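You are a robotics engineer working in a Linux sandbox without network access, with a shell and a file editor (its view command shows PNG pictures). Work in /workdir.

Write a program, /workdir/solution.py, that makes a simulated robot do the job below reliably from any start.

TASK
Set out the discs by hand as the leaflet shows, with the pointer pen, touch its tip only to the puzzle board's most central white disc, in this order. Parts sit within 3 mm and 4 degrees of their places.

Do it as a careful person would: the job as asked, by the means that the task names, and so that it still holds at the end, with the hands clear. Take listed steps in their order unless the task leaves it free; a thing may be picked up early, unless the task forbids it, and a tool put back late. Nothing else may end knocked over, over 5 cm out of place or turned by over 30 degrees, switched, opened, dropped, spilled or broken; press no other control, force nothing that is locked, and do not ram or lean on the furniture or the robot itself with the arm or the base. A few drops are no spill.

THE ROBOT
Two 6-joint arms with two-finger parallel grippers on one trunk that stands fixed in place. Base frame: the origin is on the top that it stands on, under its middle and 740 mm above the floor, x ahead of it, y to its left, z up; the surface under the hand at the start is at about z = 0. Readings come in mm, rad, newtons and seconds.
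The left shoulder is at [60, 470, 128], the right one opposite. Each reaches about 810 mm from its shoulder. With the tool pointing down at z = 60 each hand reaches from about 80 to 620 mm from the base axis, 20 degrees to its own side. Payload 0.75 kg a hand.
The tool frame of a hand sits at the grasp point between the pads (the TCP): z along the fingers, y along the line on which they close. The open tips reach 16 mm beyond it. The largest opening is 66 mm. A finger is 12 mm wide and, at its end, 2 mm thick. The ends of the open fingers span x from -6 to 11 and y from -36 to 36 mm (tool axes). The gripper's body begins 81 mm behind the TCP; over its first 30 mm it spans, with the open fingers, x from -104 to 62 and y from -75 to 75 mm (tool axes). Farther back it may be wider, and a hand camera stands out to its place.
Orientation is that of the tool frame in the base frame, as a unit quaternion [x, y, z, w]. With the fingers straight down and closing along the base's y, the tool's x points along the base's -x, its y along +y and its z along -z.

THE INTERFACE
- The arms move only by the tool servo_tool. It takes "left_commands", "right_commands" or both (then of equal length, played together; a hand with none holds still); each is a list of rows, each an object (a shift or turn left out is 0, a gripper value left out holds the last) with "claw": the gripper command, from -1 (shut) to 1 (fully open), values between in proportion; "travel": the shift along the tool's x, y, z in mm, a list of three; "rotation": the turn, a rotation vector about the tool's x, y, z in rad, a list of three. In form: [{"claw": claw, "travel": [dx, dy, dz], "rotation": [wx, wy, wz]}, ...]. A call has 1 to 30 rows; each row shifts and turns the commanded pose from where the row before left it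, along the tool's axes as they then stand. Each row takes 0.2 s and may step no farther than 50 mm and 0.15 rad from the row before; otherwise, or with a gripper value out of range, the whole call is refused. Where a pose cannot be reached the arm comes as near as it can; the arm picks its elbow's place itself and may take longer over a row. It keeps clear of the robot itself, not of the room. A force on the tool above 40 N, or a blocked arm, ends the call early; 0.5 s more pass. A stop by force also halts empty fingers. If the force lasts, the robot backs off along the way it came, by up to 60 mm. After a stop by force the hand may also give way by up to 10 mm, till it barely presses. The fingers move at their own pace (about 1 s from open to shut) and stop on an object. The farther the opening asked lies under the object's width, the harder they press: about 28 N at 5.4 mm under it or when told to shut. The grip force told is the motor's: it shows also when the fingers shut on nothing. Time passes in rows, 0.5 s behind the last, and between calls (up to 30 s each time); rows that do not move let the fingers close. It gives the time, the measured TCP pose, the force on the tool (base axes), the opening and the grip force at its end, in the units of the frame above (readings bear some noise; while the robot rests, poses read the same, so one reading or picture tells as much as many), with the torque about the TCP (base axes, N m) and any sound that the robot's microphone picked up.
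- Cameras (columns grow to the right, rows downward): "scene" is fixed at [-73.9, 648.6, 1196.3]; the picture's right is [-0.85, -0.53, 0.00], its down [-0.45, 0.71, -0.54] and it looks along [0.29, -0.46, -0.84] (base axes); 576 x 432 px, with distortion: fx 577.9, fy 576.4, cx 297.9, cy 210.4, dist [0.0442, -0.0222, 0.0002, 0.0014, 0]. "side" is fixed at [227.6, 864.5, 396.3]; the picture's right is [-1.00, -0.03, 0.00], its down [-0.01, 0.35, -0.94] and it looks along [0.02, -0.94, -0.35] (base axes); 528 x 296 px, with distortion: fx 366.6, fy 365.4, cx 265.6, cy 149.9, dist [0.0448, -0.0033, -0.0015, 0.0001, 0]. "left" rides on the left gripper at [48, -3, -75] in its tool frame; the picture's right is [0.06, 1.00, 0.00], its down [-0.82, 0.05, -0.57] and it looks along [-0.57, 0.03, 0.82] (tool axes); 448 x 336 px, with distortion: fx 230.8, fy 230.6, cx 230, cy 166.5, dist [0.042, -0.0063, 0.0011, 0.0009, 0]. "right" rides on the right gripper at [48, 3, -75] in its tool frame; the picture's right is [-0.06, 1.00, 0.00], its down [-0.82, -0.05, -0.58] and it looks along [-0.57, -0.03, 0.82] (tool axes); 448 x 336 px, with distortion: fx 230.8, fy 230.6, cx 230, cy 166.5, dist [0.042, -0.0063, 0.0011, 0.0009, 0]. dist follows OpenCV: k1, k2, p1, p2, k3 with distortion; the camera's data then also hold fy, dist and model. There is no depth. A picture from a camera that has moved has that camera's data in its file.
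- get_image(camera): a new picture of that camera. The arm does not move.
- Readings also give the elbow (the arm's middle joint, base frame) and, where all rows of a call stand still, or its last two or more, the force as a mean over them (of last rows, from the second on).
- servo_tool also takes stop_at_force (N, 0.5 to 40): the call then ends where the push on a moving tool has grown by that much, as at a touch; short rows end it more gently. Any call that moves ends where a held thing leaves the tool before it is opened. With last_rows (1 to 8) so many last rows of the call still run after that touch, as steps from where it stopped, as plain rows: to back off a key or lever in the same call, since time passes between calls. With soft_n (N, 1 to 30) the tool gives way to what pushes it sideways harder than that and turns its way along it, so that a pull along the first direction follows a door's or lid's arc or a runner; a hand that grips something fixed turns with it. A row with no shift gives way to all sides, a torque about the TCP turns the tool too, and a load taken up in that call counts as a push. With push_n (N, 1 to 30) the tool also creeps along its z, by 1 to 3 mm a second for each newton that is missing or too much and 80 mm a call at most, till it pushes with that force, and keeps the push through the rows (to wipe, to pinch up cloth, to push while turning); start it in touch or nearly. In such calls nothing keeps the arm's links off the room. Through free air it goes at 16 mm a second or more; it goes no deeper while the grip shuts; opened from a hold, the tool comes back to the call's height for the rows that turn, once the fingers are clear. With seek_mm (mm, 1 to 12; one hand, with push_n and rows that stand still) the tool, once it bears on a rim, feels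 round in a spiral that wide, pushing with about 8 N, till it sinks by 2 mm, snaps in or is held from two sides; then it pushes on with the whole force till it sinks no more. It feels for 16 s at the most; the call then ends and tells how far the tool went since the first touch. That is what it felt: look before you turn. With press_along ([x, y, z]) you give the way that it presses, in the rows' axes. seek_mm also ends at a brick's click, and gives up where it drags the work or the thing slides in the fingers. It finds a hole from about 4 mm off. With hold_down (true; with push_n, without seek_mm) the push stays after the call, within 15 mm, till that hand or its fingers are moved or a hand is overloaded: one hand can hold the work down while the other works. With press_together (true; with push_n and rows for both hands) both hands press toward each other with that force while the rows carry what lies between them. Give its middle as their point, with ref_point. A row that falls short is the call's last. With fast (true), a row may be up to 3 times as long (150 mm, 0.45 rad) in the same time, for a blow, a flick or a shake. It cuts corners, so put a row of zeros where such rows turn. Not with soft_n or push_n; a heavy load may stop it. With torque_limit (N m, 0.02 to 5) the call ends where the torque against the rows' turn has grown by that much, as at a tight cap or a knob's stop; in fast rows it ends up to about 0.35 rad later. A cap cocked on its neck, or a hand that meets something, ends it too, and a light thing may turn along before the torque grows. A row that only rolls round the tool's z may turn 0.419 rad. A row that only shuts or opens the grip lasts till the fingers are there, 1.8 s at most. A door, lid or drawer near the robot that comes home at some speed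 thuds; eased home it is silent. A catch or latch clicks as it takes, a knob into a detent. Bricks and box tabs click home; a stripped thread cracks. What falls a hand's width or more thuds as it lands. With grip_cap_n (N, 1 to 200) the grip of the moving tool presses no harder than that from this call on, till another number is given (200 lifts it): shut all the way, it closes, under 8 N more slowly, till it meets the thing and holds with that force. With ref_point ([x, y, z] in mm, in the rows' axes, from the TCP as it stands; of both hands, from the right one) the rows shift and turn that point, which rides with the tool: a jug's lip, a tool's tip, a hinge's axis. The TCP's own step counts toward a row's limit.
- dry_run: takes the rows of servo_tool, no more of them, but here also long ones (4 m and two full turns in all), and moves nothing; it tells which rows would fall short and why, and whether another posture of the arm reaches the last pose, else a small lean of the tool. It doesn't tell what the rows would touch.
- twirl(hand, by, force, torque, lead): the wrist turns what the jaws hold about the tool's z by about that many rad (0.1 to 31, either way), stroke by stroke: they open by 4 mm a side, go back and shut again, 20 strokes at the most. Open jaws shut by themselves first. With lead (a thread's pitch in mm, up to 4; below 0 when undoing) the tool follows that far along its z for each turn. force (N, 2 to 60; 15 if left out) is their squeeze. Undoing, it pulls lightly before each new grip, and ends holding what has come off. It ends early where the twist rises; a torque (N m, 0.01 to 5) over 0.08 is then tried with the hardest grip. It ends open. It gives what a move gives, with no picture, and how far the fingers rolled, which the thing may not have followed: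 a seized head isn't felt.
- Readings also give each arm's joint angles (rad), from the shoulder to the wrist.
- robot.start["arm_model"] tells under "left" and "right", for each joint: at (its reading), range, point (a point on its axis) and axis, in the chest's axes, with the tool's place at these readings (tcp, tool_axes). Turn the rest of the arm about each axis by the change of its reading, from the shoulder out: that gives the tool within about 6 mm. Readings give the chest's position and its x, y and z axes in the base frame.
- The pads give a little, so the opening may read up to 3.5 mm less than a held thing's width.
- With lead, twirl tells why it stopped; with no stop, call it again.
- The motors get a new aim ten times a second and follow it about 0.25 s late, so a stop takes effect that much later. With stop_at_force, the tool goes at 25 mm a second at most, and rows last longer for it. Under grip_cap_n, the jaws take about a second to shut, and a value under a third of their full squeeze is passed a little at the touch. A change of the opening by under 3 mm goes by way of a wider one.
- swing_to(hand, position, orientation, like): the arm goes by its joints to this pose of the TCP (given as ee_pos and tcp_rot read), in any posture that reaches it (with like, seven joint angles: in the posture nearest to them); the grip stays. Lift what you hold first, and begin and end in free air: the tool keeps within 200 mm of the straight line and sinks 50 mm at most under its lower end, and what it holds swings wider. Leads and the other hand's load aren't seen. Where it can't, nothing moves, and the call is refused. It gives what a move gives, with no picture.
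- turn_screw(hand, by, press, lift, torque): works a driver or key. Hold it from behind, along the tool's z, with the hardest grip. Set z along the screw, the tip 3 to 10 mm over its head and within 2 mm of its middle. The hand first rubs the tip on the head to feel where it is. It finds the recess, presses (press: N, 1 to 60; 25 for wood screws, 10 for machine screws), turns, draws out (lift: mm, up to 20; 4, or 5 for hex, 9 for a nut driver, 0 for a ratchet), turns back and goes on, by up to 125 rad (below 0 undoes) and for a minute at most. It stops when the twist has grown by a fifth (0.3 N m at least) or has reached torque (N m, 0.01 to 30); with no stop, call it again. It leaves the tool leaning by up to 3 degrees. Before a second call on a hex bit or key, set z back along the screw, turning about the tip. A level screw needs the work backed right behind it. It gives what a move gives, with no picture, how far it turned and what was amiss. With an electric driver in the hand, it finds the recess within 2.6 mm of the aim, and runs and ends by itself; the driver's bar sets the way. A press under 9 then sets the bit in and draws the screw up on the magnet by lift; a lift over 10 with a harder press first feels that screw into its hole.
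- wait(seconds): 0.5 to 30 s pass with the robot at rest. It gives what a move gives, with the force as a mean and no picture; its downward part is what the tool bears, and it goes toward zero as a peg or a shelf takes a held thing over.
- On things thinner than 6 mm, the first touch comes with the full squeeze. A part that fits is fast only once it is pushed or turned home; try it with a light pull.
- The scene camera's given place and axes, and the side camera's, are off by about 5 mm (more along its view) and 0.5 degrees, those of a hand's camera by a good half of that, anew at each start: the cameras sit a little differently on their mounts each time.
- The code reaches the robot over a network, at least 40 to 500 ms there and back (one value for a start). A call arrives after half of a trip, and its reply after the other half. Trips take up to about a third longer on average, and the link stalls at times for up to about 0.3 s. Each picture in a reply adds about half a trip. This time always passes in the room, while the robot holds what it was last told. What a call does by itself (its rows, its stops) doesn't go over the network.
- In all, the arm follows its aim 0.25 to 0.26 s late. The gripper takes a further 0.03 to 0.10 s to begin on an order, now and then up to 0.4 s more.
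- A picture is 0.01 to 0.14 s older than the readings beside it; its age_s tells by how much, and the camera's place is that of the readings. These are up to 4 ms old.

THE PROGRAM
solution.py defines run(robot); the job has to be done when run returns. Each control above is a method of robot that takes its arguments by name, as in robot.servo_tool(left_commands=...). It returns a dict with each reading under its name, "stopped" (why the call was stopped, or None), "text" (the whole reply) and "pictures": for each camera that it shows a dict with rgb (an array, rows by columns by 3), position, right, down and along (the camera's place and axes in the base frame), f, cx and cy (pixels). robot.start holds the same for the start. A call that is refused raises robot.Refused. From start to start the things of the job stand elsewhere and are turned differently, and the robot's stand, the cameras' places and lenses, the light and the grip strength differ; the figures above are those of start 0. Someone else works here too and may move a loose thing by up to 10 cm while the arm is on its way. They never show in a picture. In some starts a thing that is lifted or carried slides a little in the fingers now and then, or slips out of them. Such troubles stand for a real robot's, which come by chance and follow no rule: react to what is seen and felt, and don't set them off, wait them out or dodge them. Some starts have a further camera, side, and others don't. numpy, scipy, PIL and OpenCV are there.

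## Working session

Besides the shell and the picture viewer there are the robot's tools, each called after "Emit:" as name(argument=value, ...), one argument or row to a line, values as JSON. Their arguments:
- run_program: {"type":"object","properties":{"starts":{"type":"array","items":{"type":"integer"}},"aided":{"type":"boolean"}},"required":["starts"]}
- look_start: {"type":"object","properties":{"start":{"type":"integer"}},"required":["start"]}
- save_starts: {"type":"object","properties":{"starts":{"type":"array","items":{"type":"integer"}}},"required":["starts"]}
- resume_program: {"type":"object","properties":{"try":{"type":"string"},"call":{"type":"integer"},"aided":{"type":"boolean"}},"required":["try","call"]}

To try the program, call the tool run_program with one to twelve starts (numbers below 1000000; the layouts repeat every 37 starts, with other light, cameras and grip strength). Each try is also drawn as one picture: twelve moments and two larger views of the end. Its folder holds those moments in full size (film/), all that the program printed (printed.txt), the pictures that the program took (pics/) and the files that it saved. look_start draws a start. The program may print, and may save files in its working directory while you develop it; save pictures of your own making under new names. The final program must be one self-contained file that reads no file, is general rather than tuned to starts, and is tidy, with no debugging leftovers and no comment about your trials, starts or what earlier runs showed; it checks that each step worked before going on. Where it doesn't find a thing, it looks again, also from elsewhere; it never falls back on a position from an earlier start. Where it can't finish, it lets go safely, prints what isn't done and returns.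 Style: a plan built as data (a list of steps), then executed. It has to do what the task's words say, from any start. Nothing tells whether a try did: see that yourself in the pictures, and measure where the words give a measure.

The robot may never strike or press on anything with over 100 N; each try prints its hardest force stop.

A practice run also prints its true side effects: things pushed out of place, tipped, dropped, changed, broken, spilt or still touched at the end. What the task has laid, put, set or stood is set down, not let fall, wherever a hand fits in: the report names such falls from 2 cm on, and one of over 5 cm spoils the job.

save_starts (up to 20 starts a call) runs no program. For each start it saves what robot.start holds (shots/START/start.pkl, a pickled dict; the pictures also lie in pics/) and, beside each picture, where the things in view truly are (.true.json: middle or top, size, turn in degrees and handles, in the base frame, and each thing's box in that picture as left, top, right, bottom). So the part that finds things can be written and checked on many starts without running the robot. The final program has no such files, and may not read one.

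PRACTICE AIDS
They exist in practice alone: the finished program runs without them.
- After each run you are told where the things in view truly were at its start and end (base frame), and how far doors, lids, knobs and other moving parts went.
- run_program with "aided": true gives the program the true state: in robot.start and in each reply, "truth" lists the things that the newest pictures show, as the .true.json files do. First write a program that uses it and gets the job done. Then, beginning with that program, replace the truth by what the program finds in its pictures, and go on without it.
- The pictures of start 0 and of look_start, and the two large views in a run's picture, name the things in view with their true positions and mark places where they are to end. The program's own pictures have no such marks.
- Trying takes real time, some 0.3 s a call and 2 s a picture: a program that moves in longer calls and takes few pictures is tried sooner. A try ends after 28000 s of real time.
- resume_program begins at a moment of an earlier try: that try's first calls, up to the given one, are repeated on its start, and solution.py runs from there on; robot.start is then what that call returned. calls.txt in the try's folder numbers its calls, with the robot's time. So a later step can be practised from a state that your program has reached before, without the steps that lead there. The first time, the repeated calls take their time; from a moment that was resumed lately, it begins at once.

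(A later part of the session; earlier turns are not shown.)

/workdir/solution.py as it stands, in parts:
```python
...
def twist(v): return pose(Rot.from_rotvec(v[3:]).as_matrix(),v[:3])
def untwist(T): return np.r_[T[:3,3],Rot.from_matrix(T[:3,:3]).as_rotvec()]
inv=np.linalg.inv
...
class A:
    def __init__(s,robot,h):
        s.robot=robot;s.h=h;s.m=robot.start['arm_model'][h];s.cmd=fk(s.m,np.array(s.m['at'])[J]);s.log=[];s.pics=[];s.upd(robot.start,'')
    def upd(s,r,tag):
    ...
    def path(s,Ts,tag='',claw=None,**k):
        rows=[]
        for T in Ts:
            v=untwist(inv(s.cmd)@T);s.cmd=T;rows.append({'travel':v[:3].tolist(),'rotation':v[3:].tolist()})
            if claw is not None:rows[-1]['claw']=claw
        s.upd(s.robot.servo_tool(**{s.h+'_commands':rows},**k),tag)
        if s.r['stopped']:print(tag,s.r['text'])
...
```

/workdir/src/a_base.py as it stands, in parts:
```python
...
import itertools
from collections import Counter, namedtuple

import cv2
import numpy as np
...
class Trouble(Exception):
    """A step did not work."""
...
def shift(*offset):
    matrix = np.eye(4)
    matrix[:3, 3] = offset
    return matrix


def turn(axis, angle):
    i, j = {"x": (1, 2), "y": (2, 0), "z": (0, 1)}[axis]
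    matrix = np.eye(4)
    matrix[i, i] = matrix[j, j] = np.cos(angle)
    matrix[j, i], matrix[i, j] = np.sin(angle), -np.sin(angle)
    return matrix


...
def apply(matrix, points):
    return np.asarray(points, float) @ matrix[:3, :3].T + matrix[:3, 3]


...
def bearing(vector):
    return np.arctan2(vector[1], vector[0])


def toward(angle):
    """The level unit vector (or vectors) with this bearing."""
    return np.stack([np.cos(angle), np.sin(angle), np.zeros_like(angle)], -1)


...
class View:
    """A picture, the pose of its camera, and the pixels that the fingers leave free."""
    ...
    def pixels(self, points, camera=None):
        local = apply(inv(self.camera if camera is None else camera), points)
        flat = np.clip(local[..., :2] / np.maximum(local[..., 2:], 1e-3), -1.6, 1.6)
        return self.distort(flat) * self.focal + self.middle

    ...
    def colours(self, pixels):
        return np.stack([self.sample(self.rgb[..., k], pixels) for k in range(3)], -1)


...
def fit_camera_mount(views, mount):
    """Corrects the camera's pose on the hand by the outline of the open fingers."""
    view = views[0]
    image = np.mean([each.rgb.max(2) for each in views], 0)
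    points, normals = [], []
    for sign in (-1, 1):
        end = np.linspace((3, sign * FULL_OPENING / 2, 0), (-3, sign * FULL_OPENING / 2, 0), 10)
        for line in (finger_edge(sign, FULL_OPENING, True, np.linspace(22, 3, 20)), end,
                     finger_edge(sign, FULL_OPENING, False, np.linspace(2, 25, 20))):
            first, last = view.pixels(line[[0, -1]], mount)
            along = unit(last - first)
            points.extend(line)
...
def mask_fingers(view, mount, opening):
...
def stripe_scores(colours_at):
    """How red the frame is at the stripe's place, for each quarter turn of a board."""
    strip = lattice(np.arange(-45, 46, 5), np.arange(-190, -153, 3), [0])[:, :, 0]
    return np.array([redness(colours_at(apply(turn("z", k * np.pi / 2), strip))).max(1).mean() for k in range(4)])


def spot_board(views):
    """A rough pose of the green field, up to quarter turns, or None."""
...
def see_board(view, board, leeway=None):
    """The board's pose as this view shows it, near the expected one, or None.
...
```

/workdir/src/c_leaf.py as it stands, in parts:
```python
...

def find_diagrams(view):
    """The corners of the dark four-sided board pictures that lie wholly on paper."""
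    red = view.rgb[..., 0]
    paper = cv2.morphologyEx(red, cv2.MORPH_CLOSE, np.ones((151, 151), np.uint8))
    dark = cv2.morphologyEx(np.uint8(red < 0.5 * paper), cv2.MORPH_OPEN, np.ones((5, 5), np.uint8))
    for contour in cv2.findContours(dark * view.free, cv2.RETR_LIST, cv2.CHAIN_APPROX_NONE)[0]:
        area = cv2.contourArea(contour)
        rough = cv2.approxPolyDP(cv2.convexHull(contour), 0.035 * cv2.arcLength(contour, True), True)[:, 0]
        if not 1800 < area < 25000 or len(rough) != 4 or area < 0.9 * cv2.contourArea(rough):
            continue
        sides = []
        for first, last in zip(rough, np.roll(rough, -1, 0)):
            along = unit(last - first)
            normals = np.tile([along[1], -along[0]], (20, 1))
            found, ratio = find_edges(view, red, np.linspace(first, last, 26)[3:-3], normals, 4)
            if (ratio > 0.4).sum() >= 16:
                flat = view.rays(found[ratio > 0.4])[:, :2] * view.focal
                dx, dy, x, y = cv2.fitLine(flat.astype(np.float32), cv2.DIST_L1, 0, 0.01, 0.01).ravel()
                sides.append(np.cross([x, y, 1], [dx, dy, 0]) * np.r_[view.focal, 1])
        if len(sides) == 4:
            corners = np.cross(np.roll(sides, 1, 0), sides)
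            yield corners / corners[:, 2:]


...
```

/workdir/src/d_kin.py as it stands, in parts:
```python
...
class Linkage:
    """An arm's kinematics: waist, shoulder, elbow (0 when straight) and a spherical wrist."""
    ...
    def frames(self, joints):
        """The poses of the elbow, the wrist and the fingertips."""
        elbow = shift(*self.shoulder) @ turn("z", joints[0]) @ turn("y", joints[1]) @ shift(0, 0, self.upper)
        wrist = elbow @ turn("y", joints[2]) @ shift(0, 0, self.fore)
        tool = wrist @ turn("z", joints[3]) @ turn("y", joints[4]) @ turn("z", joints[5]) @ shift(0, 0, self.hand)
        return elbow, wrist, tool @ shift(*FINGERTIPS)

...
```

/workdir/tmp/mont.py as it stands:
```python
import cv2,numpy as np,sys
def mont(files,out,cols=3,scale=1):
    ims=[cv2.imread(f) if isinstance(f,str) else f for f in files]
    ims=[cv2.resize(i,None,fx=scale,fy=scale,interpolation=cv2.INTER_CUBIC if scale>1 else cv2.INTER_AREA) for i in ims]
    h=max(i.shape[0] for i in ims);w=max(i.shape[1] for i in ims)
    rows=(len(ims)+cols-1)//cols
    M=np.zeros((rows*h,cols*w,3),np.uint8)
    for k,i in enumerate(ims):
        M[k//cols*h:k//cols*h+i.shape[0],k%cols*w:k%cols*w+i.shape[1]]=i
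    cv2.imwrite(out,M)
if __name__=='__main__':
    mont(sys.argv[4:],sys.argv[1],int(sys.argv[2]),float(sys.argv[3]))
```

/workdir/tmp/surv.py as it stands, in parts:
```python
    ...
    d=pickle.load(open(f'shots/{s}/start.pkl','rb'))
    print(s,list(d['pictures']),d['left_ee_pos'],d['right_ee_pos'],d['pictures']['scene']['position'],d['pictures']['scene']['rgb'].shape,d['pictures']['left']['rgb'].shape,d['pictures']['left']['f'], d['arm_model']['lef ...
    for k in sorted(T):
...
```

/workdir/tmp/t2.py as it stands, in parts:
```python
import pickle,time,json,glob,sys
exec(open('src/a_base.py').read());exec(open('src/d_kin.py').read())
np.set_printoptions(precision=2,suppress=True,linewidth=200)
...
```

View /workdir/tmp/m.png

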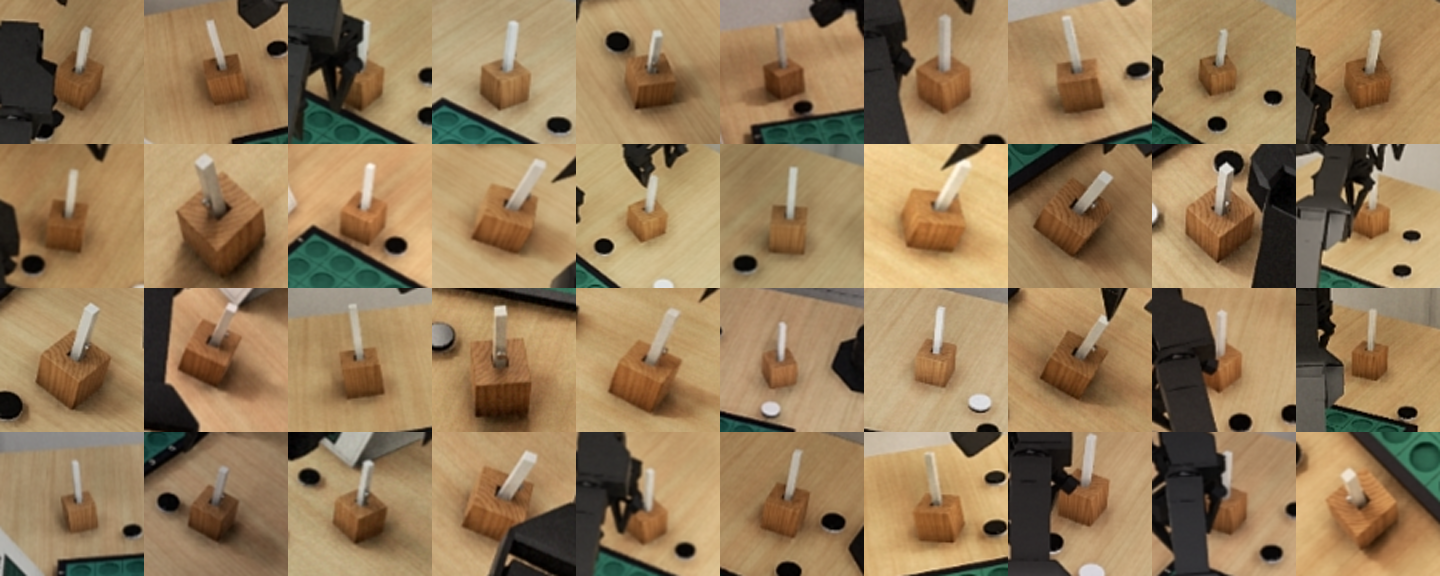

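```bash
cd /workdir; cat > src/e_arm.py <<'E'


def hand_pose(point, heading, lean=0.0):
    """Fingers down with the camera facing the heading; a lean brings the camera over the tips."""
    return shift(*point) @ turn("z", heading) @ turn("y", np.pi + lean)


def raised(pose, height):
    return shift(0, 0, height) @ pose


class Arm:
    """One arm. Its poses are those of the fingertips, corrected by the calibration."""

    # Likely errors of the six joints, of the hand on the wrist and of the arm's foot.
    ERRORS = np.r_[[4 * DEG] * 6, [1.0] * 3, [0.4 * DEG] * 3, 12, 12, 3, 0.3 * DEG, 0.3 * DEG, 1.5 * DEG]

    def __init__(self, robot, name):
        self.robot, self.name, self.reply = robot, name, robot.start
        self.linkage = Linkage(robot.start["arm_model"][name], robot.start["chest position"])
        self.side = np.sign(self.linkage.shoulder[1])
        self.offsets, self.flange, self.foot = np.zeros(6), np.eye(4), np.eye(4)
        self.command, self.goal, self.trim = self.reading(), self.reading(), np.zeros(3)
        self.mount = self.told_mount = inv(self.reading()) @ View(robot.start["pictures"][name]).camera

    @property
    def opening(self):
        return self.reply[f"{self.name}_opening"]

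    @property
    def shoulder(self):
        return apply(self.foot, self.linkage.shoulder)

    @property
    def pose(self):
        return self.corrected(self.linkage.joints(self.reading()))

    def reading(self):
        tool = shift(*self.reply[f"{self.name}_ee_pos"])
        tool[:3, :3] = Rotation.from_quat(self.reply[f"{self.name}_tcp_rot"]).as_matrix()
        return tool @ shift(*FINGERTIPS)

    def corrected(self, joints):
        return self.foot @ self.linkage.frames(joints + self.offsets)[2] @ self.flange

    def joints(self, pose):
        return self.linkage.joints(inv(self.foot) @ pose @ inv(self.flange)) - self.offsets

    def margin(self, pose):
        return self.linkage.margin(self.joints(pose))

    def distance(self, point):
        return norm((point - self.shoulder)[:2])

    def stance(self, pose):
        """A pose as (bearing, distance, height, roll, lean, bank) about the shoulder."""
        outward = bearing(pose[:3, 3] - self.shoulder)
        angles = Rotation.from_matrix((turn("z", -outward) @ pose @ turn("y", np.pi))[:3, :3]).as_euler("ZYX")
        return np.r_[outward, self.distance(pose[:3, 3]), pose[2, 3], angles]

    def pose_at(self, outward, distance, height, roll=0.0, lean=0.0, bank=0.0):
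        point = self.shoulder * (1, 1, 0) + toward(outward) * distance + UP * height
        return hand_pose(point, outward + roll, lean) @ turn("x", -bank)

    def within_reach(self, pose):
        """The pose, drawn in toward the shoulder as far as needed."""
        stance = self.stance(pose)
        while stance[1] > 300 and self.joints(self.pose_at(*stance))[2] < 0.45:
            stance[1] -= 10
        return self.pose_at(*stance)

    def between(self, start, end, stride=25.0):
        """Poses one row apart that lead round the shoulder from one pose to another."""
        first, last = self.stance(start), self.stance(end)
        change = last - first
        length = norm(change[:3] * (max(first[1], last[1]), 1, 1))
        angle = abs(change[0] + change[3]) + norm(change[4:])
        count = int(max(length / stride, angle / 0.13)) + 1
        return [self.pose_at(*stance) for stance in np.linspace(first, last, count + 1)[1:]]

    def follow(self, poses, opening=None, **options):
        """Moves through the poses, one row each; the opening holds from the first row on."""
        claw = {} if opening is None else {"claw": float(np.clip(2 * opening / FULL_OPENING - 1, -1, 1))}
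        rows = []
        for pose in poses:
            aim = self.linkage.frames(self.joints(shift(*self.trim) @ pose))[2]
            parts = np.inf
            while parts > 1:
                step = untwist(shift(*FINGERTIPS) @ inv(self.command) @ aim @ inv(shift(*FINGERTIPS)))
                parts = int(max(norm(step[:3]) / 48, norm(step[3:]) / 0.145)) + 1
                step /= parts
                rows.append({"travel": step[:3].tolist(), "rotation": step[3:].tolist(), **claw})
                self.command = self.command @ inv(shift(*FINGERTIPS)) @ twist(step) @ shift(*FINGERTIPS)
            self.goal = pose
        for first in range(0, len(rows), 30):
            self.reply = self.robot.servo_tool(**{f"{self.name}_commands": rows[first:first + 30]}, **options)
            if self.reply["stopped"]:
                self.command, self.goal, self.trim = self.reading(), self.pose, np.zeros(3)
                raise Trouble(f"the {self.name} arm was stopped: {self.reply['stopped']}")

    def move(self, pose, opening=None, stride=25.0):
        self.follow(self.between(self.goal, pose, stride), opening)

    def settle(self, pose, tolerance=(1.0, 1.5), tries=6):
        """Moves to a pose in free air and trims away the joints' lag (sideways, upright)."""
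        for _ in range(tries):
            self.move(pose, stride=8)
            lag = pose[:3, 3] - self.pose[:3, 3]
            if norm(lag[:2]) < tolerance[0] and abs(lag[2]) < tolerance[1]:
                break
            self.trim = np.clip(self.trim + 0.9 * lag, -18, 18)

    def set_opening(self, opening, **options):
        self.follow([self.goal] * 2, opening, **options)

    def look(self):
        self.reply = self.robot.wait(seconds=0.5)
        view = View(self.robot.get_image(camera=self.name)["pictures"][self.name])
        view.joints = self.linkage.joints(view.camera @ inv(self.told_mount))
        self.locate(view)
        return view

    def locate(self, view):
        view.hand = self.corrected(view.joints)
        view.camera = view.hand @ self.mount
        mask_fingers(view, self.mount, self.opening)

    def calibrate(self, sightings, board):
        """Fits the arm's errors to (joints, camera over the board) pairs; gives each one's miss."""
        def misses(vector):
            errors = vector * self.ERRORS
            self.offsets, self.flange = errors[:6], twist(errors[6:12])
            self.foot = board @ twist(errors[12:]) @ inv(board)
            return np.array([untwist(inv(self.corrected(joints)) @ board @ camera @ inv(self.mount))
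                             for joints, camera in sightings])

        noise = np.repeat([0.3, 0.07 * DEG], 3)
        fit = least_squares(lambda vector: np.r_[(misses(vector) / noise).ravel(), vector],
                            np.zeros(len(self.ERRORS)), loss="soft_l1", f_scale=2, ftol=1e-4)
        return norm(misses(fit.x)[:, :3], axis=1)


# ---------------------------------------------------------------- keeping clear

class Solid(namedtuple("Solid", "pose half rounding")):
    """A box whose outline is widened by the rounding; with no width it is a cylinder."""

    @classmethod
    def post(cls, point, radius, top):
        return cls(shift(point[0], point[1], 0), (0, 0, top), radius)


def hand_balls(opening):
    """Balls (x, y, z, radius) that fill the hand, from the fingers to the wrist."""
    balls = [(48, 0, -97, 20), (-75, 0, -125, 34), (-45, 0, -150, 28), (0, 0, -145, 45), (0, 0, -200, 45)]
    for sign in (-1, 1):
        balls += [(0, sign * 20, -118, 25), (0, sign * 55, -118, 25)]
        for back in (5, 11, 20, 32, 48, 66, 85):
            radius = 5 + 0.17 * back
            balls.append((0, sign * (opening / 2 + min(0.8 + 0.548 * back, 30) - 0.9 * radius), -back, radius))
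    return np.array(balls)


class Space:
    """The room among some solids, for an arm whose hand and load are given as balls."""

    ROOM = 9.0

    def __init__(self, arm, balls, solids):
        self.arm, self.balls = arm, balls
        self.frames = np.array([inv(solid.pose) for solid in solids])
        self.halves = np.array([solid.half for solid in solids], float)[:, None]
        self.roundings = np.array([solid.rounding for solid in solids], float)[:, None]

    def gap(self, pose):
        """The arm's least distance from the solids; below zero where it cannot take the pose."""
        arm, joints = self.arm, self.arm.joints(pose)
        if arm.linkage.margin(joints) < 0.05:
            return -np.inf
        elbow, wrist, _ = (arm.foot @ frame for frame in arm.linkage.frames(joints + arm.offsets))
        centres = np.r_[apply(pose, self.balls[:, :3]), np.linspace(elbow[:3, 3], wrist[:3, 3], 8)]
        local = centres @ self.frames[:, :3, :3].transpose(0, 2, 1) + self.frames[:, None, :3, 3]
        beyond = np.maximum(np.abs(local) - self.halves, 0)
        gaps = np.hypot(np.maximum(norm(beyond[..., :2], axis=-1) - self.roundings, 0), beyond[..., 2])
        return (gaps - np.r_[self.balls[:, 3], [30] * 8]).min()

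    def route(self, start, end, stay_low):
        """Poses on a short clear way, bent round or over the solids where they are in it."""
        arm = self.arm
        room = min(self.ROOM, self.gap(start) - 1, self.gap(end) - 1)
        first, last = arm.stance(start), arm.stance(end)

        def via(share, swing, stretch, rise):
            stance = first + share * (last - first)
            return stance + (swing / stance[1], stretch, rise, 0, 0, 0)

        def effort(stances):
            stances = np.array([first, *stances, last])
            steps = np.diff(toward(stances[:, 0]) * stances[:, 1:2] + UP * stances[:, 2:3], axis=0)
            return norm(steps, axis=1).sum() + 10 * len(steps) + 3 * stay_low * np.abs(steps[:, 2]).sum()

        stretches, rises = np.arange(-280, 161, 40), (0, 30, 80, 150, 200)
        detours = [[]] + [[via(*each)] for each in itertools.product((0, 0.25, 0.5, 0.75, 1), (-80, 0, 80), stretches, rises)]
        detours += [[via(early, 0, reach - via(early, 0, 0, 0)[1], rise), via(late, 0, reach - via(late, 0, 0, 0)[1], rise)]
                    for early, late in ((0, 1),) for reach in range(200, 561, 40) for rise in rises]
        detours += [[via(early, 0, 0, rise), via(late, 0, 0, rise)]
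                    for early, late in ((0, 1), (0, 0.6), (0.4, 1)) for rise in rises]
        for stances in sorted(detours, key=effort):
            corners = [start, *(arm.pose_at(*stance) for stance in stances), end]
            if all(self.gap(corner) > room for corner in corners[1:]):
                poses = [pose for leg in zip(corners, corners[1:]) for pose in arm.between(*leg)]
                if all(self.gap(pose) > room for pose in poses):
                    return poses
        raise Trouble(f"the {arm.name} arm has no clear way")
E
cat > src/f_job.py <<'E'


class Job:
    def __init__(self, robot):
        self.robot = robot
        self.arms = [Arm(robot, "left"), Arm(robot, "right")]
        self.board = None
        self.views = []

    def scene(self):
        return View(self.robot.get_image(camera="scene")["pictures"]["scene"])

    def park(self, arm):
        arm.move(arm.pose_at(0, 230, 230, 0, 20 * DEG), stride=35)

    def find_board(self):
        views = [View(self.robot.start["pictures"]["scene"])]
        for arm in self.arms:
            self.park(arm)
        views.append(self.scene())
        field = spot_board(views)
        scores = sum(stripe_scores(lambda points: view.colours(view.pixels(apply(field, points)))) for view in views)
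        self.board = field @ turn("z", scores.argmax() * np.pi / 2)

    def calibrate(self, arm):
        outward, distance = bearing(self.board[:3, 3] - arm.shoulder), arm.distance(self.board[:3, 3])
        views = []
        for along, across, height, roll, lean in ((-250, 0, 230, 0, 10), (-90, 0, 200, 50, 0), (-70, -50, 100, 85, 8),
                                                  (-90, 0, 80, 0, -8), (-60, 50, 100, -85, 0), (30, 0, 95, -160, 22),
                                                  (-40, 0, 130, -60, 15), (-170, -40, 210, 30, -5)):
            arm.move(arm.within_reach(arm.pose_at(outward + arm.side * across / distance, distance + along, height, arm.side * roll * DEG, lean * DEG)), stride=35)
            views.append(arm.look())
        mount = fit_camera_mount(views, arm.told_mount)
        print(arm.name, 'mount', None if mount is None else dg(untwist(inv(arm.told_mount) @ mount)))
        arm.mount = mount
        sightings = []
        for view in views:
            arm.locate(view)
            seen = see_board(view, self.board, 8)
            if seen is not None:
                sightings.append((view.joints, inv(seen) @ view.camera))
        print(arm.calibrate(sightings, self.board), np.degrees(arm.offsets), arm.shoulder)
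        arm.goal = arm.corrected(arm.linkage.joints(arm.command))
        for view in views:
            arm.locate(view)
        sv = []
        for az in (100, 75, 50, 25, 0):
            arm.move(arm.pose_at(-arm.side * az * DEG, 230, 230, 0, 20 * DEG), stride=35)
            sv.append(arm.look())
        self.views.append((views, sv))


def run(robot):
    job = Job(robot)
    job.find_board()
    for arm in job.arms:
        job.calibrate(arm)
E
cat > src/z_debug.py <<'E'


# ---- development wrapper
import pickle, time, traceback
np.set_printoptions(precision=1, suppress=True, linewidth=200)
def dg(v): return np.r_[v[:3], np.degrees(v[3:])]
LOG = []
JOBS = []
_look, _follow, _run, _init = Arm.look, Arm.follow, run, Job.__init__
def _caller():
    return '/'.join(f.name for f in traceback.extract_stack()[-7:-2] if f.name not in ('run', '<module>', 'execute', '<listcomp>', 'move', 'retry'))
class Spy:
    def __init__(self, robot):
        self._r = robot; self.start = robot.start; self.Refused = robot.Refused; self.n = 0; self.last = None
    def __getattr__(self, name):
        def call(**k):
            self.n += 1
            self.last = getattr(self._r, name)(**k)
            t = self.last.get('text', '')
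            if self.last.get('stopped') or 'sound' in t.lower() or 'thud' in t.lower():
                print(f'  [{self.n}] {_caller()} stopped={self.last.get("stopped")}', [l for l in t.split('\n') if 'sound' in l.lower() or 'thud' in l.lower()])
            if name == 'get_image' and k['camera'] in ('scene', 'side'):
                LOG.append(dict(kind='fixed', n=self.n, picture=self.last['pictures'][k['camera']], truth=self.last.get('truth')))
            return self.last
        return call
def look(self):
    view = _look(self)
    LOG.append(dict(kind='look', n=self.robot.n, arm=self.name, by=_caller(), picture=self.robot.last['pictures'][self.name], view=view,
                    opening=self.opening, mount=self.mount, truth=self.robot.last.get('truth'), board=JOBS[0].board))
    return view
def follow(self, poses, *a, **k):
    try:
        return _follow(self, poses, *a, **k)
    finally:
        LOG.append(dict(kind='move', n=self.robot.n, arm=self.name, by=_caller(), goal=poses[-1], trim=self.trim.copy(), pose=self.pose, rows=len(poses),
                        reply={k: v for k, v in self.reply.items() if k not in ('pictures', 'arm_model')}, command=self.command, board=JOBS[0].board))
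def init(self, robot):
    JOBS.append(self); _init(self, robot)
Arm.look, Arm.follow, Job.__init__ = look, follow, init
def run(robot):
    t0 = time.process_time(); spy = Spy(robot)
    try:
        _run(spy)
    except Exception:
        print(traceback.format_exc()[-900:])
    for e in LOG:
        if 'view' in e:
            v = e.pop('view'); e.update(camera=v.camera, hand=v.hand, joints=v.joints)
    job = JOBS[0]
    arms = {a.name: dict(offsets=a.offsets, flange=a.flange, foot=a.foot, mount=a.mount, told_mount=a.told_mount) for a in job.arms}
    pickle.dump(dict(start=robot.start, log=LOG, arms=arms, board=job.board), open('log.pkl', 'wb'))
    print('calls', spy.n, 'cpu', round(time.process_time() - t0))
E
sed -i 's/^def find_diagrams(view):/DIAGRAM_CORNERS = np.array([(-1, 1), (1, 1), (1, -1), (-1, -1)])\n\n\ndef find_diagrams(view):/' src/c_leaf.py
cat > build.sh <<'E'
#!/bin/bash
cd /workdir
if [ "$1" = final ]; then cat src/[a-x]_*.py > solution.py; else cat src/[a-z]_*.py > solution.py; fi
cat src/[a-x]_*.py > tmp/lib.py
python3 -c "import ast;ast.parse(open('solution.py').read())" && wc -l solution.py
E
chmod +x build.sh; ./build.sh
```

```text
859 solution.py
```

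Emit:
run_program(
  starts=[1,8,12,15,21,25,33,35],
)

```text
start 1: the program ran to its end; ended at 47 s after 27 calls; force stops 0; side effects: none; picture: runs/007_start1/film.png
truly, at the start (base frame, mm): puzzle board middle [302.0, 61.0, 9.0], turned -92.0 degrees; puzzle disc middle [204.0, -187.0, 7.0], turned -88.0 degrees; puzzle disc middle [73.0, 208.0, 7.0], turned -119.0 degrees; puzzle disc middle [251.0, 319.0, 7.0], turned -75.0 degrees; puzzle disc middle [358.0, -351.0, 7.0], turned 107.0 degrees; puzzle disc middle [337.0, 343.0, 7.0], turned 18.0 degrees; puzzle disc middle [341.0, -216.0, 7.0], turned -81.0 degrees; puzzle disc middle [185.0, 488.0, 7.0], turned -29.0 degrees; pointer pen middle [459.0, -271.0, 76.0], turned -92.0 degrees; pen block middle [461.0, -266.0, 29.0], turned -92.0 degrees; leaflet middle [634.0, 148.0, 133.0], turned -95.0 degrees
truly, at the end (base frame, mm): puzzle board middle [302.0, 61.0, 9.0], turned -92.0 degrees; puzzle disc middle [204.0, -187.0, 7.0], turned -88.0 degrees; puzzle disc middle [73.0, 208.0, 7.0], turned -119.0 degrees; puzzle disc middle [251.0, 319.0, 7.0], turned -75.0 degrees; puzzle disc middle [358.0, -351.0, 7.0], turned 107.0 degrees; puzzle disc middle [337.0, 343.0, 7.0], turned 18.0 degrees; puzzle disc middle [341.0, -216.0, 7.0], turned -81.0 degrees; puzzle disc middle [185.0, 488.0, 7.0], turned -29.0 degrees; pointer pen middle [459.0, -271.0, 76.0], turned -92.0 degrees; pen block middle [461.0, -266.0, 29.0], turned -92.0 degrees
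left mount None
Traceback (most recent call last):
  File "solution.py", line 850, in run
    _run(spy)
    ~~~~^^^^^
  File "solution.py", line 807, in run
    job.calibrate(arm)
    ~~~~~~~~~~~~~^^^^^
  File "solution.py", line 788, in calibrate
    arm.locate(view)
    ~~~~~~~~~~^^^^^^
  File "solution.py", line 661, in locate
    view.camera = view.hand @ self.mount
                  ~~~~~~~~~~^~~~~~~~~~~~
ValueError: matmul: Input operand 1 does not have enough dimensions (has 0, gufunc core with signature (n?,k),(k,m?)->(n?,m?) requires 1)

calls 27 cpu 1

start 8: the program ran to its end; ended at 40 s after 27 calls; force stops 0; side effects: none; picture: runs/007_start8/film.png
truly, at the start (base frame, mm): puzzle board middle [292.0, -26.0, 9.0], turned -88.0 degrees; puzzle disc middle [118.0, -258.0, 7.0], turned -110.0 degrees; puzzle disc middle [40.0, 106.0, 7.0], turned 95.0 degrees; puzzle disc middle [211.0, 279.0, 7.0], turned -112.0 degrees; puzzle disc middle [271.0, -417.0, 7.0], turned 86.0 degrees; puzzle disc middle [347.0, 206.0, 7.0], turned -161.0 degrees; puzzle disc middle [301.0, -273.0, 7.0], turned -79.0 degrees; puzzle disc middle [-5.0, 209.0, 7.0], turned 167.0 degrees; pointer pen middle [386.0, -376.0, 76.0], turned -114.0 degrees; pen block middle [389.0, -372.0, 29.0], turned -114.0 degrees; leaflet middle [605.0, 17.0, 133.0], turned -92.0 degrees
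truly, at the end (base frame, mm): puzzle board middle [292.0, -26.0, 9.0], turned -88.0 degrees; puzzle disc middle [118.0, -258.0, 7.0], turned -110.0 degrees; puzzle disc middle [40.0, 106.0, 7.0], turned 95.0 degrees; puzzle disc middle [211.0, 279.0, 7.0], turned -112.0 degrees; puzzle disc middle [271.0, -417.0, 7.0], turned 86.0 degrees; puzzle disc middle [347.0, 206.0, 7.0], turned -161.0 degrees; puzzle disc middle [301.0, -273.0, 7.0], turned -79.0 degrees; puzzle disc middle [-5.0, 209.0, 7.0], turned 167.0 degrees; pointer pen middle [386.0, -376.0, 76.0], turned -114.0 degrees; pen block middle [389.0, -372.0, 29.0], turned -114.0 degrees; leaflet middle [605.0, 17.0, 133.0], turned -92.0 degrees
left mount None
Traceback (most recent call last):
  File "solution.py", line 850, in run
    _run(spy)
    ~~~~^^^^^
  File "solution.py", line 807, in run
    job.calibrate(arm)
    ~~~~~~~~~~~~~^^^^^
  File "solution.py", line 788, in calibrate
    arm.locate(view)
    ~~~~~~~~~~^^^^^^
  File "solution.py", line 661, in locate
    view.camera = view.hand @ self.mount
                  ~~~~~~~~~~^~~~~~~~~~~~
ValueError: matmul: Input operand 1 does not have enough dimensions (has 0, gufunc core with signature (n?,k),(k,m?)->(n?,m?) requires 1)

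calls 27 cpu 1

start 12: the program ran to its end; ended at 38 s after 27 calls; force stops 0; side effects: none; picture: runs/007_start12/film.png
truly, at the start (base frame, mm): puzzle board middle [347.0, -76.0, 9.0], turned -90.0 degrees; puzzle disc middle [254.0, -317.0, 7.0], turned -60.0 degrees; puzzle disc middle [186.0, 151.0, 7.0], turned -86.0 degrees; puzzle disc middle [436.0, 227.0, 7.0], turned -95.0 degrees; puzzle disc middle [339.0, -421.0, 7.0], turned -9.0 degrees; puzzle disc middle [451.0, 149.0, 7.0], turned -162.0 degrees; puzzle disc middle [385.0, -313.0, 7.0], turned 89.0 degrees; puzzle disc middle [223.0, 316.0, 7.0], turned 19.0 degrees; pointer pen middle [457.0, -320.0, 76.0], turned -84.0 degrees; pen block middle [458.0, -315.0, 29.0], turned -84.0 degrees
truly, at the end (base frame, mm): puzzle board middle [347.0, -76.0, 9.0], turned -90.0 degrees; puzzle disc middle [254.0, -317.0, 7.0], turned -60.0 degrees; puzzle disc middle [186.0, 151.0, 7.0], turned -86.0 degrees; puzzle disc middle [436.0, 227.0, 7.0], turned -95.0 degrees; puzzle disc middle [339.0, -421.0, 7.0], turned -9.0 degrees; puzzle disc middle [451.0, 149.0, 7.0], turned -162.0 degrees; puzzle disc middle [385.0, -313.0, 7.0], turned 89.0 degrees; puzzle disc middle [223.0, 316.0, 7.0], turned 19.0 degrees; pointer pen middle [457.0, -320.0, 76.0], turned -84.0 degrees; pen block middle [458.0, -315.0, 29.0], turned -84.0 degrees; leaflet middle [662.0, -73.0, 133.0], turned -84.0 degrees
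left mount None
Traceback (most recent call last):
  File "solution.py", line 850, in run
    _run(spy)
    ~~~~^^^^^
  File "solution.py", line 807, in run
    job.calibrate(arm)
    ~~~~~~~~~~~~~^^^^^
  File "solution.py", line 788, in calibrate
    arm.locate(view)
    ~~~~~~~~~~^^^^^^
  File "solution.py", line 661, in locate
    view.camera = view.hand @ self.mount
                  ~~~~~~~~~~^~~~~~~~~~~~
ValueError: matmul: Input operand 1 does not have enough dimensions (has 0, gufunc core with signature (n?,k),(k,m?)->(n?,m?) requires 1)

calls 27 cpu 1

start 15: the program ran to its end; ended at 46 s after 27 calls; force stops 0; side effects: none; picture: runs/007_start15/film.png
truly, at the start (base frame, mm): puzzle board middle [285.0, 9.0, 9.0], turned -92.0 degrees; puzzle disc middle [84.0, -238.0, 7.0], turned -62.0 degrees; puzzle disc middle [152.0, 295.0, 7.0], turned -78.0 degrees; puzzle disc middle [296.0, 349.0, 7.0], turned -121.0 degrees; puzzle disc middle [74.0, -335.0, 7.0], turned -84.0 degrees; puzzle disc middle [290.0, 259.0, 7.0], turned -95.0 degrees; puzzle disc middle [317.0, -277.0, 7.0], turned -29.0 degrees; puzzle disc middle [64.0, 313.0, 7.0], turned -71.0 degrees; pointer pen middle [289.0, -379.0, 76.0], turned -66.0 degrees; pen block middle [288.0, -374.0, 29.0], turned -66.0 degrees; leaflet middle [617.0, -122.0, 133.0], turned -89.0 degrees
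truly, at the end (base frame, mm): puzzle board middle [285.0, 9.0, 9.0], turned -92.0 degrees; puzzle disc middle [84.0, -238.0, 7.0], turned -62.0 degrees; puzzle disc middle [152.0, 295.0, 7.0], turned -78.0 degrees; puzzle disc middle [296.0, 349.0, 7.0], turned -121.0 degrees; puzzle disc middle [74.0, -335.0, 7.0], turned -84.0 degrees; puzzle disc middle [290.0, 259.0, 7.0], turned -95.0 degrees; puzzle disc middle [317.0, -277.0, 7.0], turned -29.0 degrees; puzzle disc middle [64.0, 313.0, 7.0], turned -71.0 degrees; pointer pen middle [289.0, -379.0, 76.0], turned -66.0 degrees; pen block middle [288.0, -374.0, 29.0], turned -66.0 degrees
left mount None
Traceback (most recent call last):
  File "solution.py", line 850, in run
    _run(spy)
    ~~~~^^^^^
  File "solution.py", line 807, in run
    job.calibrate(arm)
    ~~~~~~~~~~~~~^^^^^
  File "solution.py", line 788, in calibrate
    arm.locate(view)
    ~~~~~~~~~~^^^^^^
  File "solution.py", line 661, in locate
    view.camera = view.hand @ self.mount
                  ~~~~~~~~~~^~~~~~~~~~~~
ValueError: matmul: Input operand 1 does not have enough dimensions (has 0, gufunc core with signature (n?,k),(k,m?)->(n?,m?) requires 1)

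calls 27 cpu 1

start 21: the program ran to its end; ended at 40 s after 27 calls; force stops 0; side effects: none; picture: runs/007_start21/film.png
truly, at the start (base frame, mm): puzzle board middle [355.0, 107.0, 9.0], turned -91.0 degrees; puzzle disc middle [136.0, -135.0, 7.0], turned -101.0 degrees; puzzle disc middle [61.0, 216.0, 7.0], turned -90.0 degrees; puzzle disc middle [370.0, 400.0, 7.0], turned -65.0 degrees; puzzle disc middle [173.0, -369.0, 7.0], turned -20.0 degrees; puzzle disc middle [295.0, 342.0, 7.0], turned -89.0 degrees; puzzle disc middle [206.0, -166.0, 7.0], turned -150.0 degrees; puzzle disc middle [196.0, 402.0, 7.0], turned 29.0 degrees; pointer pen middle [464.0, -234.0, 76.0], turned -63.0 degrees; pen block middle [463.0, -228.0, 29.0], turned -63.0 degrees; leaflet middle [667.0, 33.0, 133.0], turned -91.0 degrees
truly, at the end (base frame, mm): puzzle board middle [355.0, 107.0, 9.0], turned -91.0 degrees; puzzle disc middle [136.0, -135.0, 7.0], turned -101.0 degrees; puzzle disc middle [61.0, 216.0, 7.0], turned -90.0 degrees; puzzle disc middle [370.0, 400.0, 7.0], turned -65.0 degrees; puzzle disc middle [173.0, -369.0, 7.0], turned -20.0 degrees; puzzle disc middle [295.0, 342.0, 7.0], turned -89.0 degrees; puzzle disc middle [206.0, -166.0, 7.0], turned -150.0 degrees; puzzle disc middle [196.0, 402.0, 7.0], turned 29.0 degrees; pointer pen middle [464.0, -234.0, 76.0], turned -63.0 degrees; pen block middle [463.0, -228.0, 29.0], turned -63.0 degrees
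left mount None
Traceback (most recent call last):
  File "solution.py", line 850, in run
    _run(spy)
    ~~~~^^^^^
  File "solution.py", line 807, in run
    job.calibrate(arm)
    ~~~~~~~~~~~~~^^^^^
  File "solution.py", line 788, in calibrate
    arm.locate(view)
    ~~~~~~~~~~^^^^^^
  File "solution.py", line 661, in locate
    view.camera = view.hand @ self.mount
                  ~~~~~~~~~~^~~~~~~~~~~~
ValueError: matmul: Input operand 1 does not have enough dimensions (has 0, gufunc core with signature (n?,k),(k,m?)->(n?,m?) requires 1)

calls 27 cpu 1

start 25: the program ran to its end; ended at 36 s after 27 calls; force stops 0; side effects: none; picture: runs/007_start25/film.png
truly, at the start (base frame, mm): puzzle board middle [361.0, -18.0, 9.0], turned -90.0 degrees; puzzle disc middle [249.0, -246.0, 7.0], turned -70.0 degrees; puzzle disc middle [228.0, 235.0, 7.0], turned -150.0 degrees; puzzle disc middle [443.0, 358.0, 7.0], turned -55.0 degrees; puzzle disc middle [450.0, -457.0, 7.0], turned -16.0 degrees; puzzle disc middle [354.0, 209.0, 7.0], turned 6.0 degrees; puzzle disc middle [428.0, -280.0, 7.0], turned -162.0 degrees; puzzle disc middle [288.0, 362.0, 7.0], turned -23.0 degrees; pointer pen middle [265.0, -361.0, 76.0], turned -53.0 degrees; pen block middle [263.0, -356.0, 29.0], turned -53.0 degrees
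truly, at the end (base frame, mm): puzzle board middle [361.0, -18.0, 9.0], turned -90.0 degrees; puzzle disc middle [249.0, -246.0, 7.0], turned -70.0 degrees; puzzle disc middle [228.0, 235.0, 7.0], turned -150.0 degrees; puzzle disc middle [443.0, 358.0, 7.0], turned -55.0 degrees; puzzle disc middle [450.0, -457.0, 7.0], turned -16.0 degrees; puzzle disc middle [354.0, 209.0, 7.0], turned 6.0 degrees; puzzle disc middle [428.0, -280.0, 7.0], turned -162.0 degrees; puzzle disc middle [288.0, 362.0, 7.0], turned -23.0 degrees; pointer pen middle [265.0, -361.0, 76.0], turned -53.0 degrees; pen block middle [263.0, -356.0, 29.0], turned -53.0 degrees
left mount None
Traceback (most recent call last):
  File "solution.py", line 850, in run
    _run(spy)
    ~~~~^^^^^
  File "solution.py", line 807, in run
    job.calibrate(arm)
    ~~~~~~~~~~~~~^^^^^
  File "solution.py", line 788, in calibrate
    arm.locate(view)
    ~~~~~~~~~~^^^^^^
  File "solution.py", line 661, in locate
    view.camera = view.hand @ self.mount
                  ~~~~~~~~~~^~~~~~~~~~~~
ValueError: matmul: Input operand 1 does not have enough dimensions (has 0, gufunc core with signature (n?,k),(k,m?)->(n?,m?) requires 1)

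calls 27 cpu 1

start 33: the program ran to its end; ended at 41 s after 27 calls; force stops 0; side effects: none; picture: runs/007_start33/film.png
truly, at the start (base frame, mm): puzzle board middle [337.0, 69.0, 9.0], turned -85.0 degrees; puzzle disc middle [184.0, -165.0, 7.0], turned -96.0 degrees; puzzle disc middle [88.0, 268.0, 7.0], turned 175.0 degrees; puzzle disc middle [162.0, 356.0, 7.0], turned -130.0 degrees; puzzle disc middle [223.0, -273.0, 7.0], turned 136.0 degrees; puzzle disc middle [446.0, 344.0, 7.0], turned -124.0 degrees; puzzle disc middle [291.0, -203.0, 7.0], turned 167.0 degrees; puzzle disc middle [82.0, 353.0, 7.0], turned -84.0 degrees; pointer pen middle [374.0, -293.0, 76.0], turned -60.0 degrees; pen block middle [373.0, -288.0, 29.0], turned -60.0 degrees; leaflet middle [655.0, 153.0, 133.0], turned -88.0 degrees
truly, at the end (base frame, mm): puzzle board middle [337.0, 69.0, 9.0], turned -85.0 degrees; puzzle disc middle [184.0, -165.0, 7.0], turned -96.0 degrees; puzzle disc middle [88.0, 268.0, 7.0], turned 175.0 degrees; puzzle disc middle [162.0, 356.0, 7.0], turned -130.0 degrees; puzzle disc middle [223.0, -273.0, 7.0], turned 136.0 degrees; puzzle disc middle [446.0, 344.0, 7.0], turned -124.0 degrees; puzzle disc middle [291.0, -203.0, 7.0], turned 167.0 degrees; puzzle disc middle [82.0, 353.0, 7.0], turned -84.0 degrees; pointer pen middle [374.0, -293.0, 76.0], turned -60.0 degrees; pen block middle [373.0, -288.0, 29.0], turned -60.0 degrees; leaflet middle [655.0, 153.0, 133.0], turned -88.0 degrees
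left mount None
Traceback (most recent call last):
  File "solution.py", line 850, in run
    _run(spy)
    ~~~~^^^^^
  File "solution.py", line 807, in run
    job.calibrate(arm)
    ~~~~~~~~~~~~~^^^^^
  File "solution.py", line 788, in calibrate
    arm.locate(view)
    ~~~~~~~~~~^^^^^^
  File "solution.py", line 661, in locate
    view.camera = view.hand @ self.mount
                  ~~~~~~~~~~^~~~~~~~~~~~
ValueError: matmul: Input operand 1 does not have enough dimensions (has 0, gufunc core with signature (n?,k),(k,m?)->(n?,m?) requires 1)

calls 27 cpu 1

start 35: the program ran to its end; ended at 36 s after 27 calls; force stops 0; side effects: none; picture: runs/007_start35/film.png
truly, at the start (base frame, mm): puzzle board middle [245.0, -80.0, 9.0], turned -89.0 degrees; puzzle disc middle [-3.0, -248.0, 7.0], turned -106.0 degrees; puzzle disc middle [156.0, 162.0, 7.0], turned -137.0 degrees; puzzle disc middle [224.0, 234.0, 7.0], turned -69.0 degrees; puzzle disc middle [208.0, -469.0, 7.0], turned 163.0 degrees; puzzle disc middle [235.0, 152.0, 7.0], turned -7.0 degrees; puzzle disc middle [218.0, -318.0, 7.0], turned 17.0 degrees; puzzle disc middle [28.0, 156.0, 7.0], turned 117.0 degrees; pointer pen middle [281.0, -435.0, 76.0], turned -83.0 degrees; pen block middle [282.0, -430.0, 29.0], turned -83.0 degrees; leaflet middle [560.0, -111.0, 133.0], turned -94.0 degrees
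truly, at the end (base frame, mm): puzzle board middle [245.0, -80.0, 9.0], turned -89.0 degrees; puzzle disc middle [-3.0, -248.0, 7.0], turned -106.0 degrees; puzzle disc middle [156.0, 162.0, 7.0], turned -137.0 degrees; puzzle disc middle [224.0, 234.0, 7.0], turned -69.0 degrees; puzzle disc middle [208.0, -469.0, 7.0], turned 163.0 degrees; puzzle disc middle [235.0, 152.0, 7.0], turned -7.0 degrees; puzzle disc middle [218.0, -318.0, 7.0], turned 17.0 degrees; puzzle disc middle [28.0, 156.0, 7.0], turned 117.0 degrees; pointer pen middle [281.0, -435.0, 76.0], turned -83.0 degrees; pen block middle [282.0, -430.0, 29.0], turned -83.0 degrees; leaflet middle [560.0, -111.0, 133.0], turned -94.0 degrees
left mount None
Traceback (most recent call last):
  File "solution.py", line 850, in run
    _run(spy)
    ~~~~^^^^^
  File "solution.py", line 807, in run
    job.calibrate(arm)
    ~~~~~~~~~~~~~^^^^^
  File "solution.py", line 788, in calibrate
    arm.locate(view)
    ~~~~~~~~~~^^^^^^
  File "solution.py", line 661, in locate
    view.camera = view.hand @ self.mount
                  ~~~~~~~~~~^~~~~~~~~~~~
ValueError: matmul: Input operand 1 does not have enough dimensions (has 0, gufunc core with signature (n?,k),(k,m?)->(n?,m?) requires 1)

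calls 27 cpu 1
```

```bash
cd /workdir; cat > tmp/L.py <<'E'
import pickle,time,json,glob,sys
exec(open('/workdir/tmp/lib.py').read())
exec(open('/workdir/tmp/mont.py').read().split("if __name__")[0])
np.set_printoptions(precision=1,suppress=True,linewidth=200)
def dg(v): return np.r_[v[:3],np.degrees(v[3:])]
def load(r,s): return pickle.load(open(f'/workdir/runs/{r:03d}_start{s}/log.pkl','rb'))
def mkview(e):
    v=View(e['picture'])
    if 'camera' in e:
        v.camera,v.hand,v.joints=e['camera'],e['hand'],e['joints'];mask_fingers(v,e['mount'],e['opening'])
    return v
def bgr(e): return np.ascontiguousarray(e['picture']['rgb'][...,::-1])
def truth(s):
    T={}
    for f in glob.glob(f'/workdir/shots/{s%37}/pics/*.true.json'):
        for t in json.load(open(f))['things']: T[(t['name'],tuple(t['centre']))]=t
    return list(T.values())
def true_board(s):
    b=[t for t in truth(s) if t['name']=='puzzle board'][0]
    return shift(*b['centre'][:2],18)@turn('z',b['yaw']*DEG)
E
python3 - <<'E'
exec(open('/workdir/tmp/L.py').read())
ims=[]
for s in (1,8,12):
    D=load(7,s);E=[e for e in D['log'] if e['kind']=='look']
    vs=[View(e['picture']) for e in E];tm=D['arms']['left']['told_mount']
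    m=fit_camera_mount(vs,tm);print(s,None if m is None else dg(untwist(inv(tm)@m)),[e['opening'] for e in E])
E
```

```text
1 [ 1.4  3.1  1.9 -0.  -0.  -0.2] [66.0, 66.0, 66.0, 66.0, 66.0, 66.0, 66.0, 66.0]
8 [-0.6  1.5 -4.4 -0.  -0.  -0.1] [66.0, 66.0, 66.0, 66.0, 66.0, 66.0, 66.0, 66.0]
12 [-1.9  2.7  1.1 -0.  -0.   0. ] [66.0, 66.0, 66.0, 66.0, 66.0, 66.0, 66.0, 66.0]
```

```bash
cd /workdir; python3 - <<'E'
import re
p='src/a_base.py';s=open(p).read()
s=s.replace("""    view = views[0]
    image = np.mean""","""    view = copy(views[0])
    view.free = True
    image = np.mean""").replace("from collections import Counter, namedtuple\n","from collections import Counter, namedtuple\nfrom copy import copy\n")
open(p,'w').write(s)
p='src/z_debug.py';s=open(p).read()
s=s.replace("print(traceback.format_exc()[-900:])","print('\\n'.join(l for l in traceback.format_exc().split('\\n') if l.strip(' ~^'))[-420:])")
open(p,'w').write(s)
E
./build.sh; python3 - <<'E'
exec(open('/workdir/tmp/L.py').read())
class R: pass
for s in (1,8,12,15,21,25,33,35):
    D=load(7,s);E=[e for e in D['log'] if e['kind']=='look']
    r=R();r.start=D['start'];arm=Arm(r,'left');views=[mkview(e) for e in E]
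    arm.mount=fit_camera_mount(views,arm.told_mount);S=[]
    for v in views:
        arm.locate(v);seen=see_board(v,D['board'],8)
        if seen is not None:S.append((v.joints,inv(seen)@v.camera))
    t=time.time();m=arm.calibrate(S,D['board']);W=true_board(s)@inv(D['board'])
    print(s,m,np.degrees(arm.offsets),apply(W,arm.shoulder),round(time.time()-t,1), 'z true-read',np.array([arm.corrected(v.joints)[2,3]-v.hand[2,3] for v in views]).round())
E
```

```text
861 solution.py
1 [0.5 0.5 0.1 0.3 0.1 0.2 0.2 0.3] [ 0.3 -0.5  0.2 -2.6  1.1  5.9] [ 65.5 472.9 130. ] 0.2 z true-read [4. 5. 7. 4. 4. 3. 4. 4.]
8 [0.4 0.3 0.2 0.2 0.2 0.2 0.3 0.3] [ 0.8 -0.1 -0.4 -1.2 -0.6 -2.3] [ 56.7 471.1 129.9] 0.2 z true-read [4. 4. 5. 5. 4. 5. 3. 5.]
12 [0.1 0.6 0.2 0.2 0.2 0.2 0.1 0.2] [-0.3  0.5 -0.7  0.2 -0.   1.6] [ 52.2 467.  129.6] 0.3 z true-read [2. 2. 1. 2. 1. 2. 2. 2.]
15 [0.3 0.3 0.1 0.4 0.2 0.1 0.1 0.3] [ 0.2  0.5 -0.7  0.8  0.8 -3. ] [ 60.8 470.2 129.6] 0.2 z true-read [4. 2. 1. 1. 2. 2. 3. 3.]
21 [0.3 0.5 0.3 0.2 0.2 0.2 0.1 0.2] [ 0.5  0.3 -0.5  2.   1.2  0.3] [ 64.2 469.1 128.6] 0.2 z true-read [4. 2. 1. 1. 2. 1. 4. 3.]
25 [0.2 0.2 0.2 0.  0.1 0.1 0.2 0.3] [ 1.1  0.   0.3 -0.7 -2.1 -3.2] [ 51.6 469.1 130.3] 0.2 z true-read [ 0.  1.  1.  2.  1.  3. -0.  1.]
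33 [0.3 0.4 0.3 0.2 0.3 0.2 0.1 0.3] [-0.5  0.2 -0.2  2.3  0.4 -2.2] [ 62.5 471.  129.4] 0.2 z true-read [3. 2. 0. 2. 2. 2. 4. 2.]
35 [0.3 0.4 0.3 0.1 0.3 0.1 0.2 0.3] [ 0.1  0.3 -0.2  1.3 -0.5 -0.1] [ 59.6 469.4 129.8] 0.1 z true-read [ 1.  0. -1.  0.  0.  2.  1.  1.]
```

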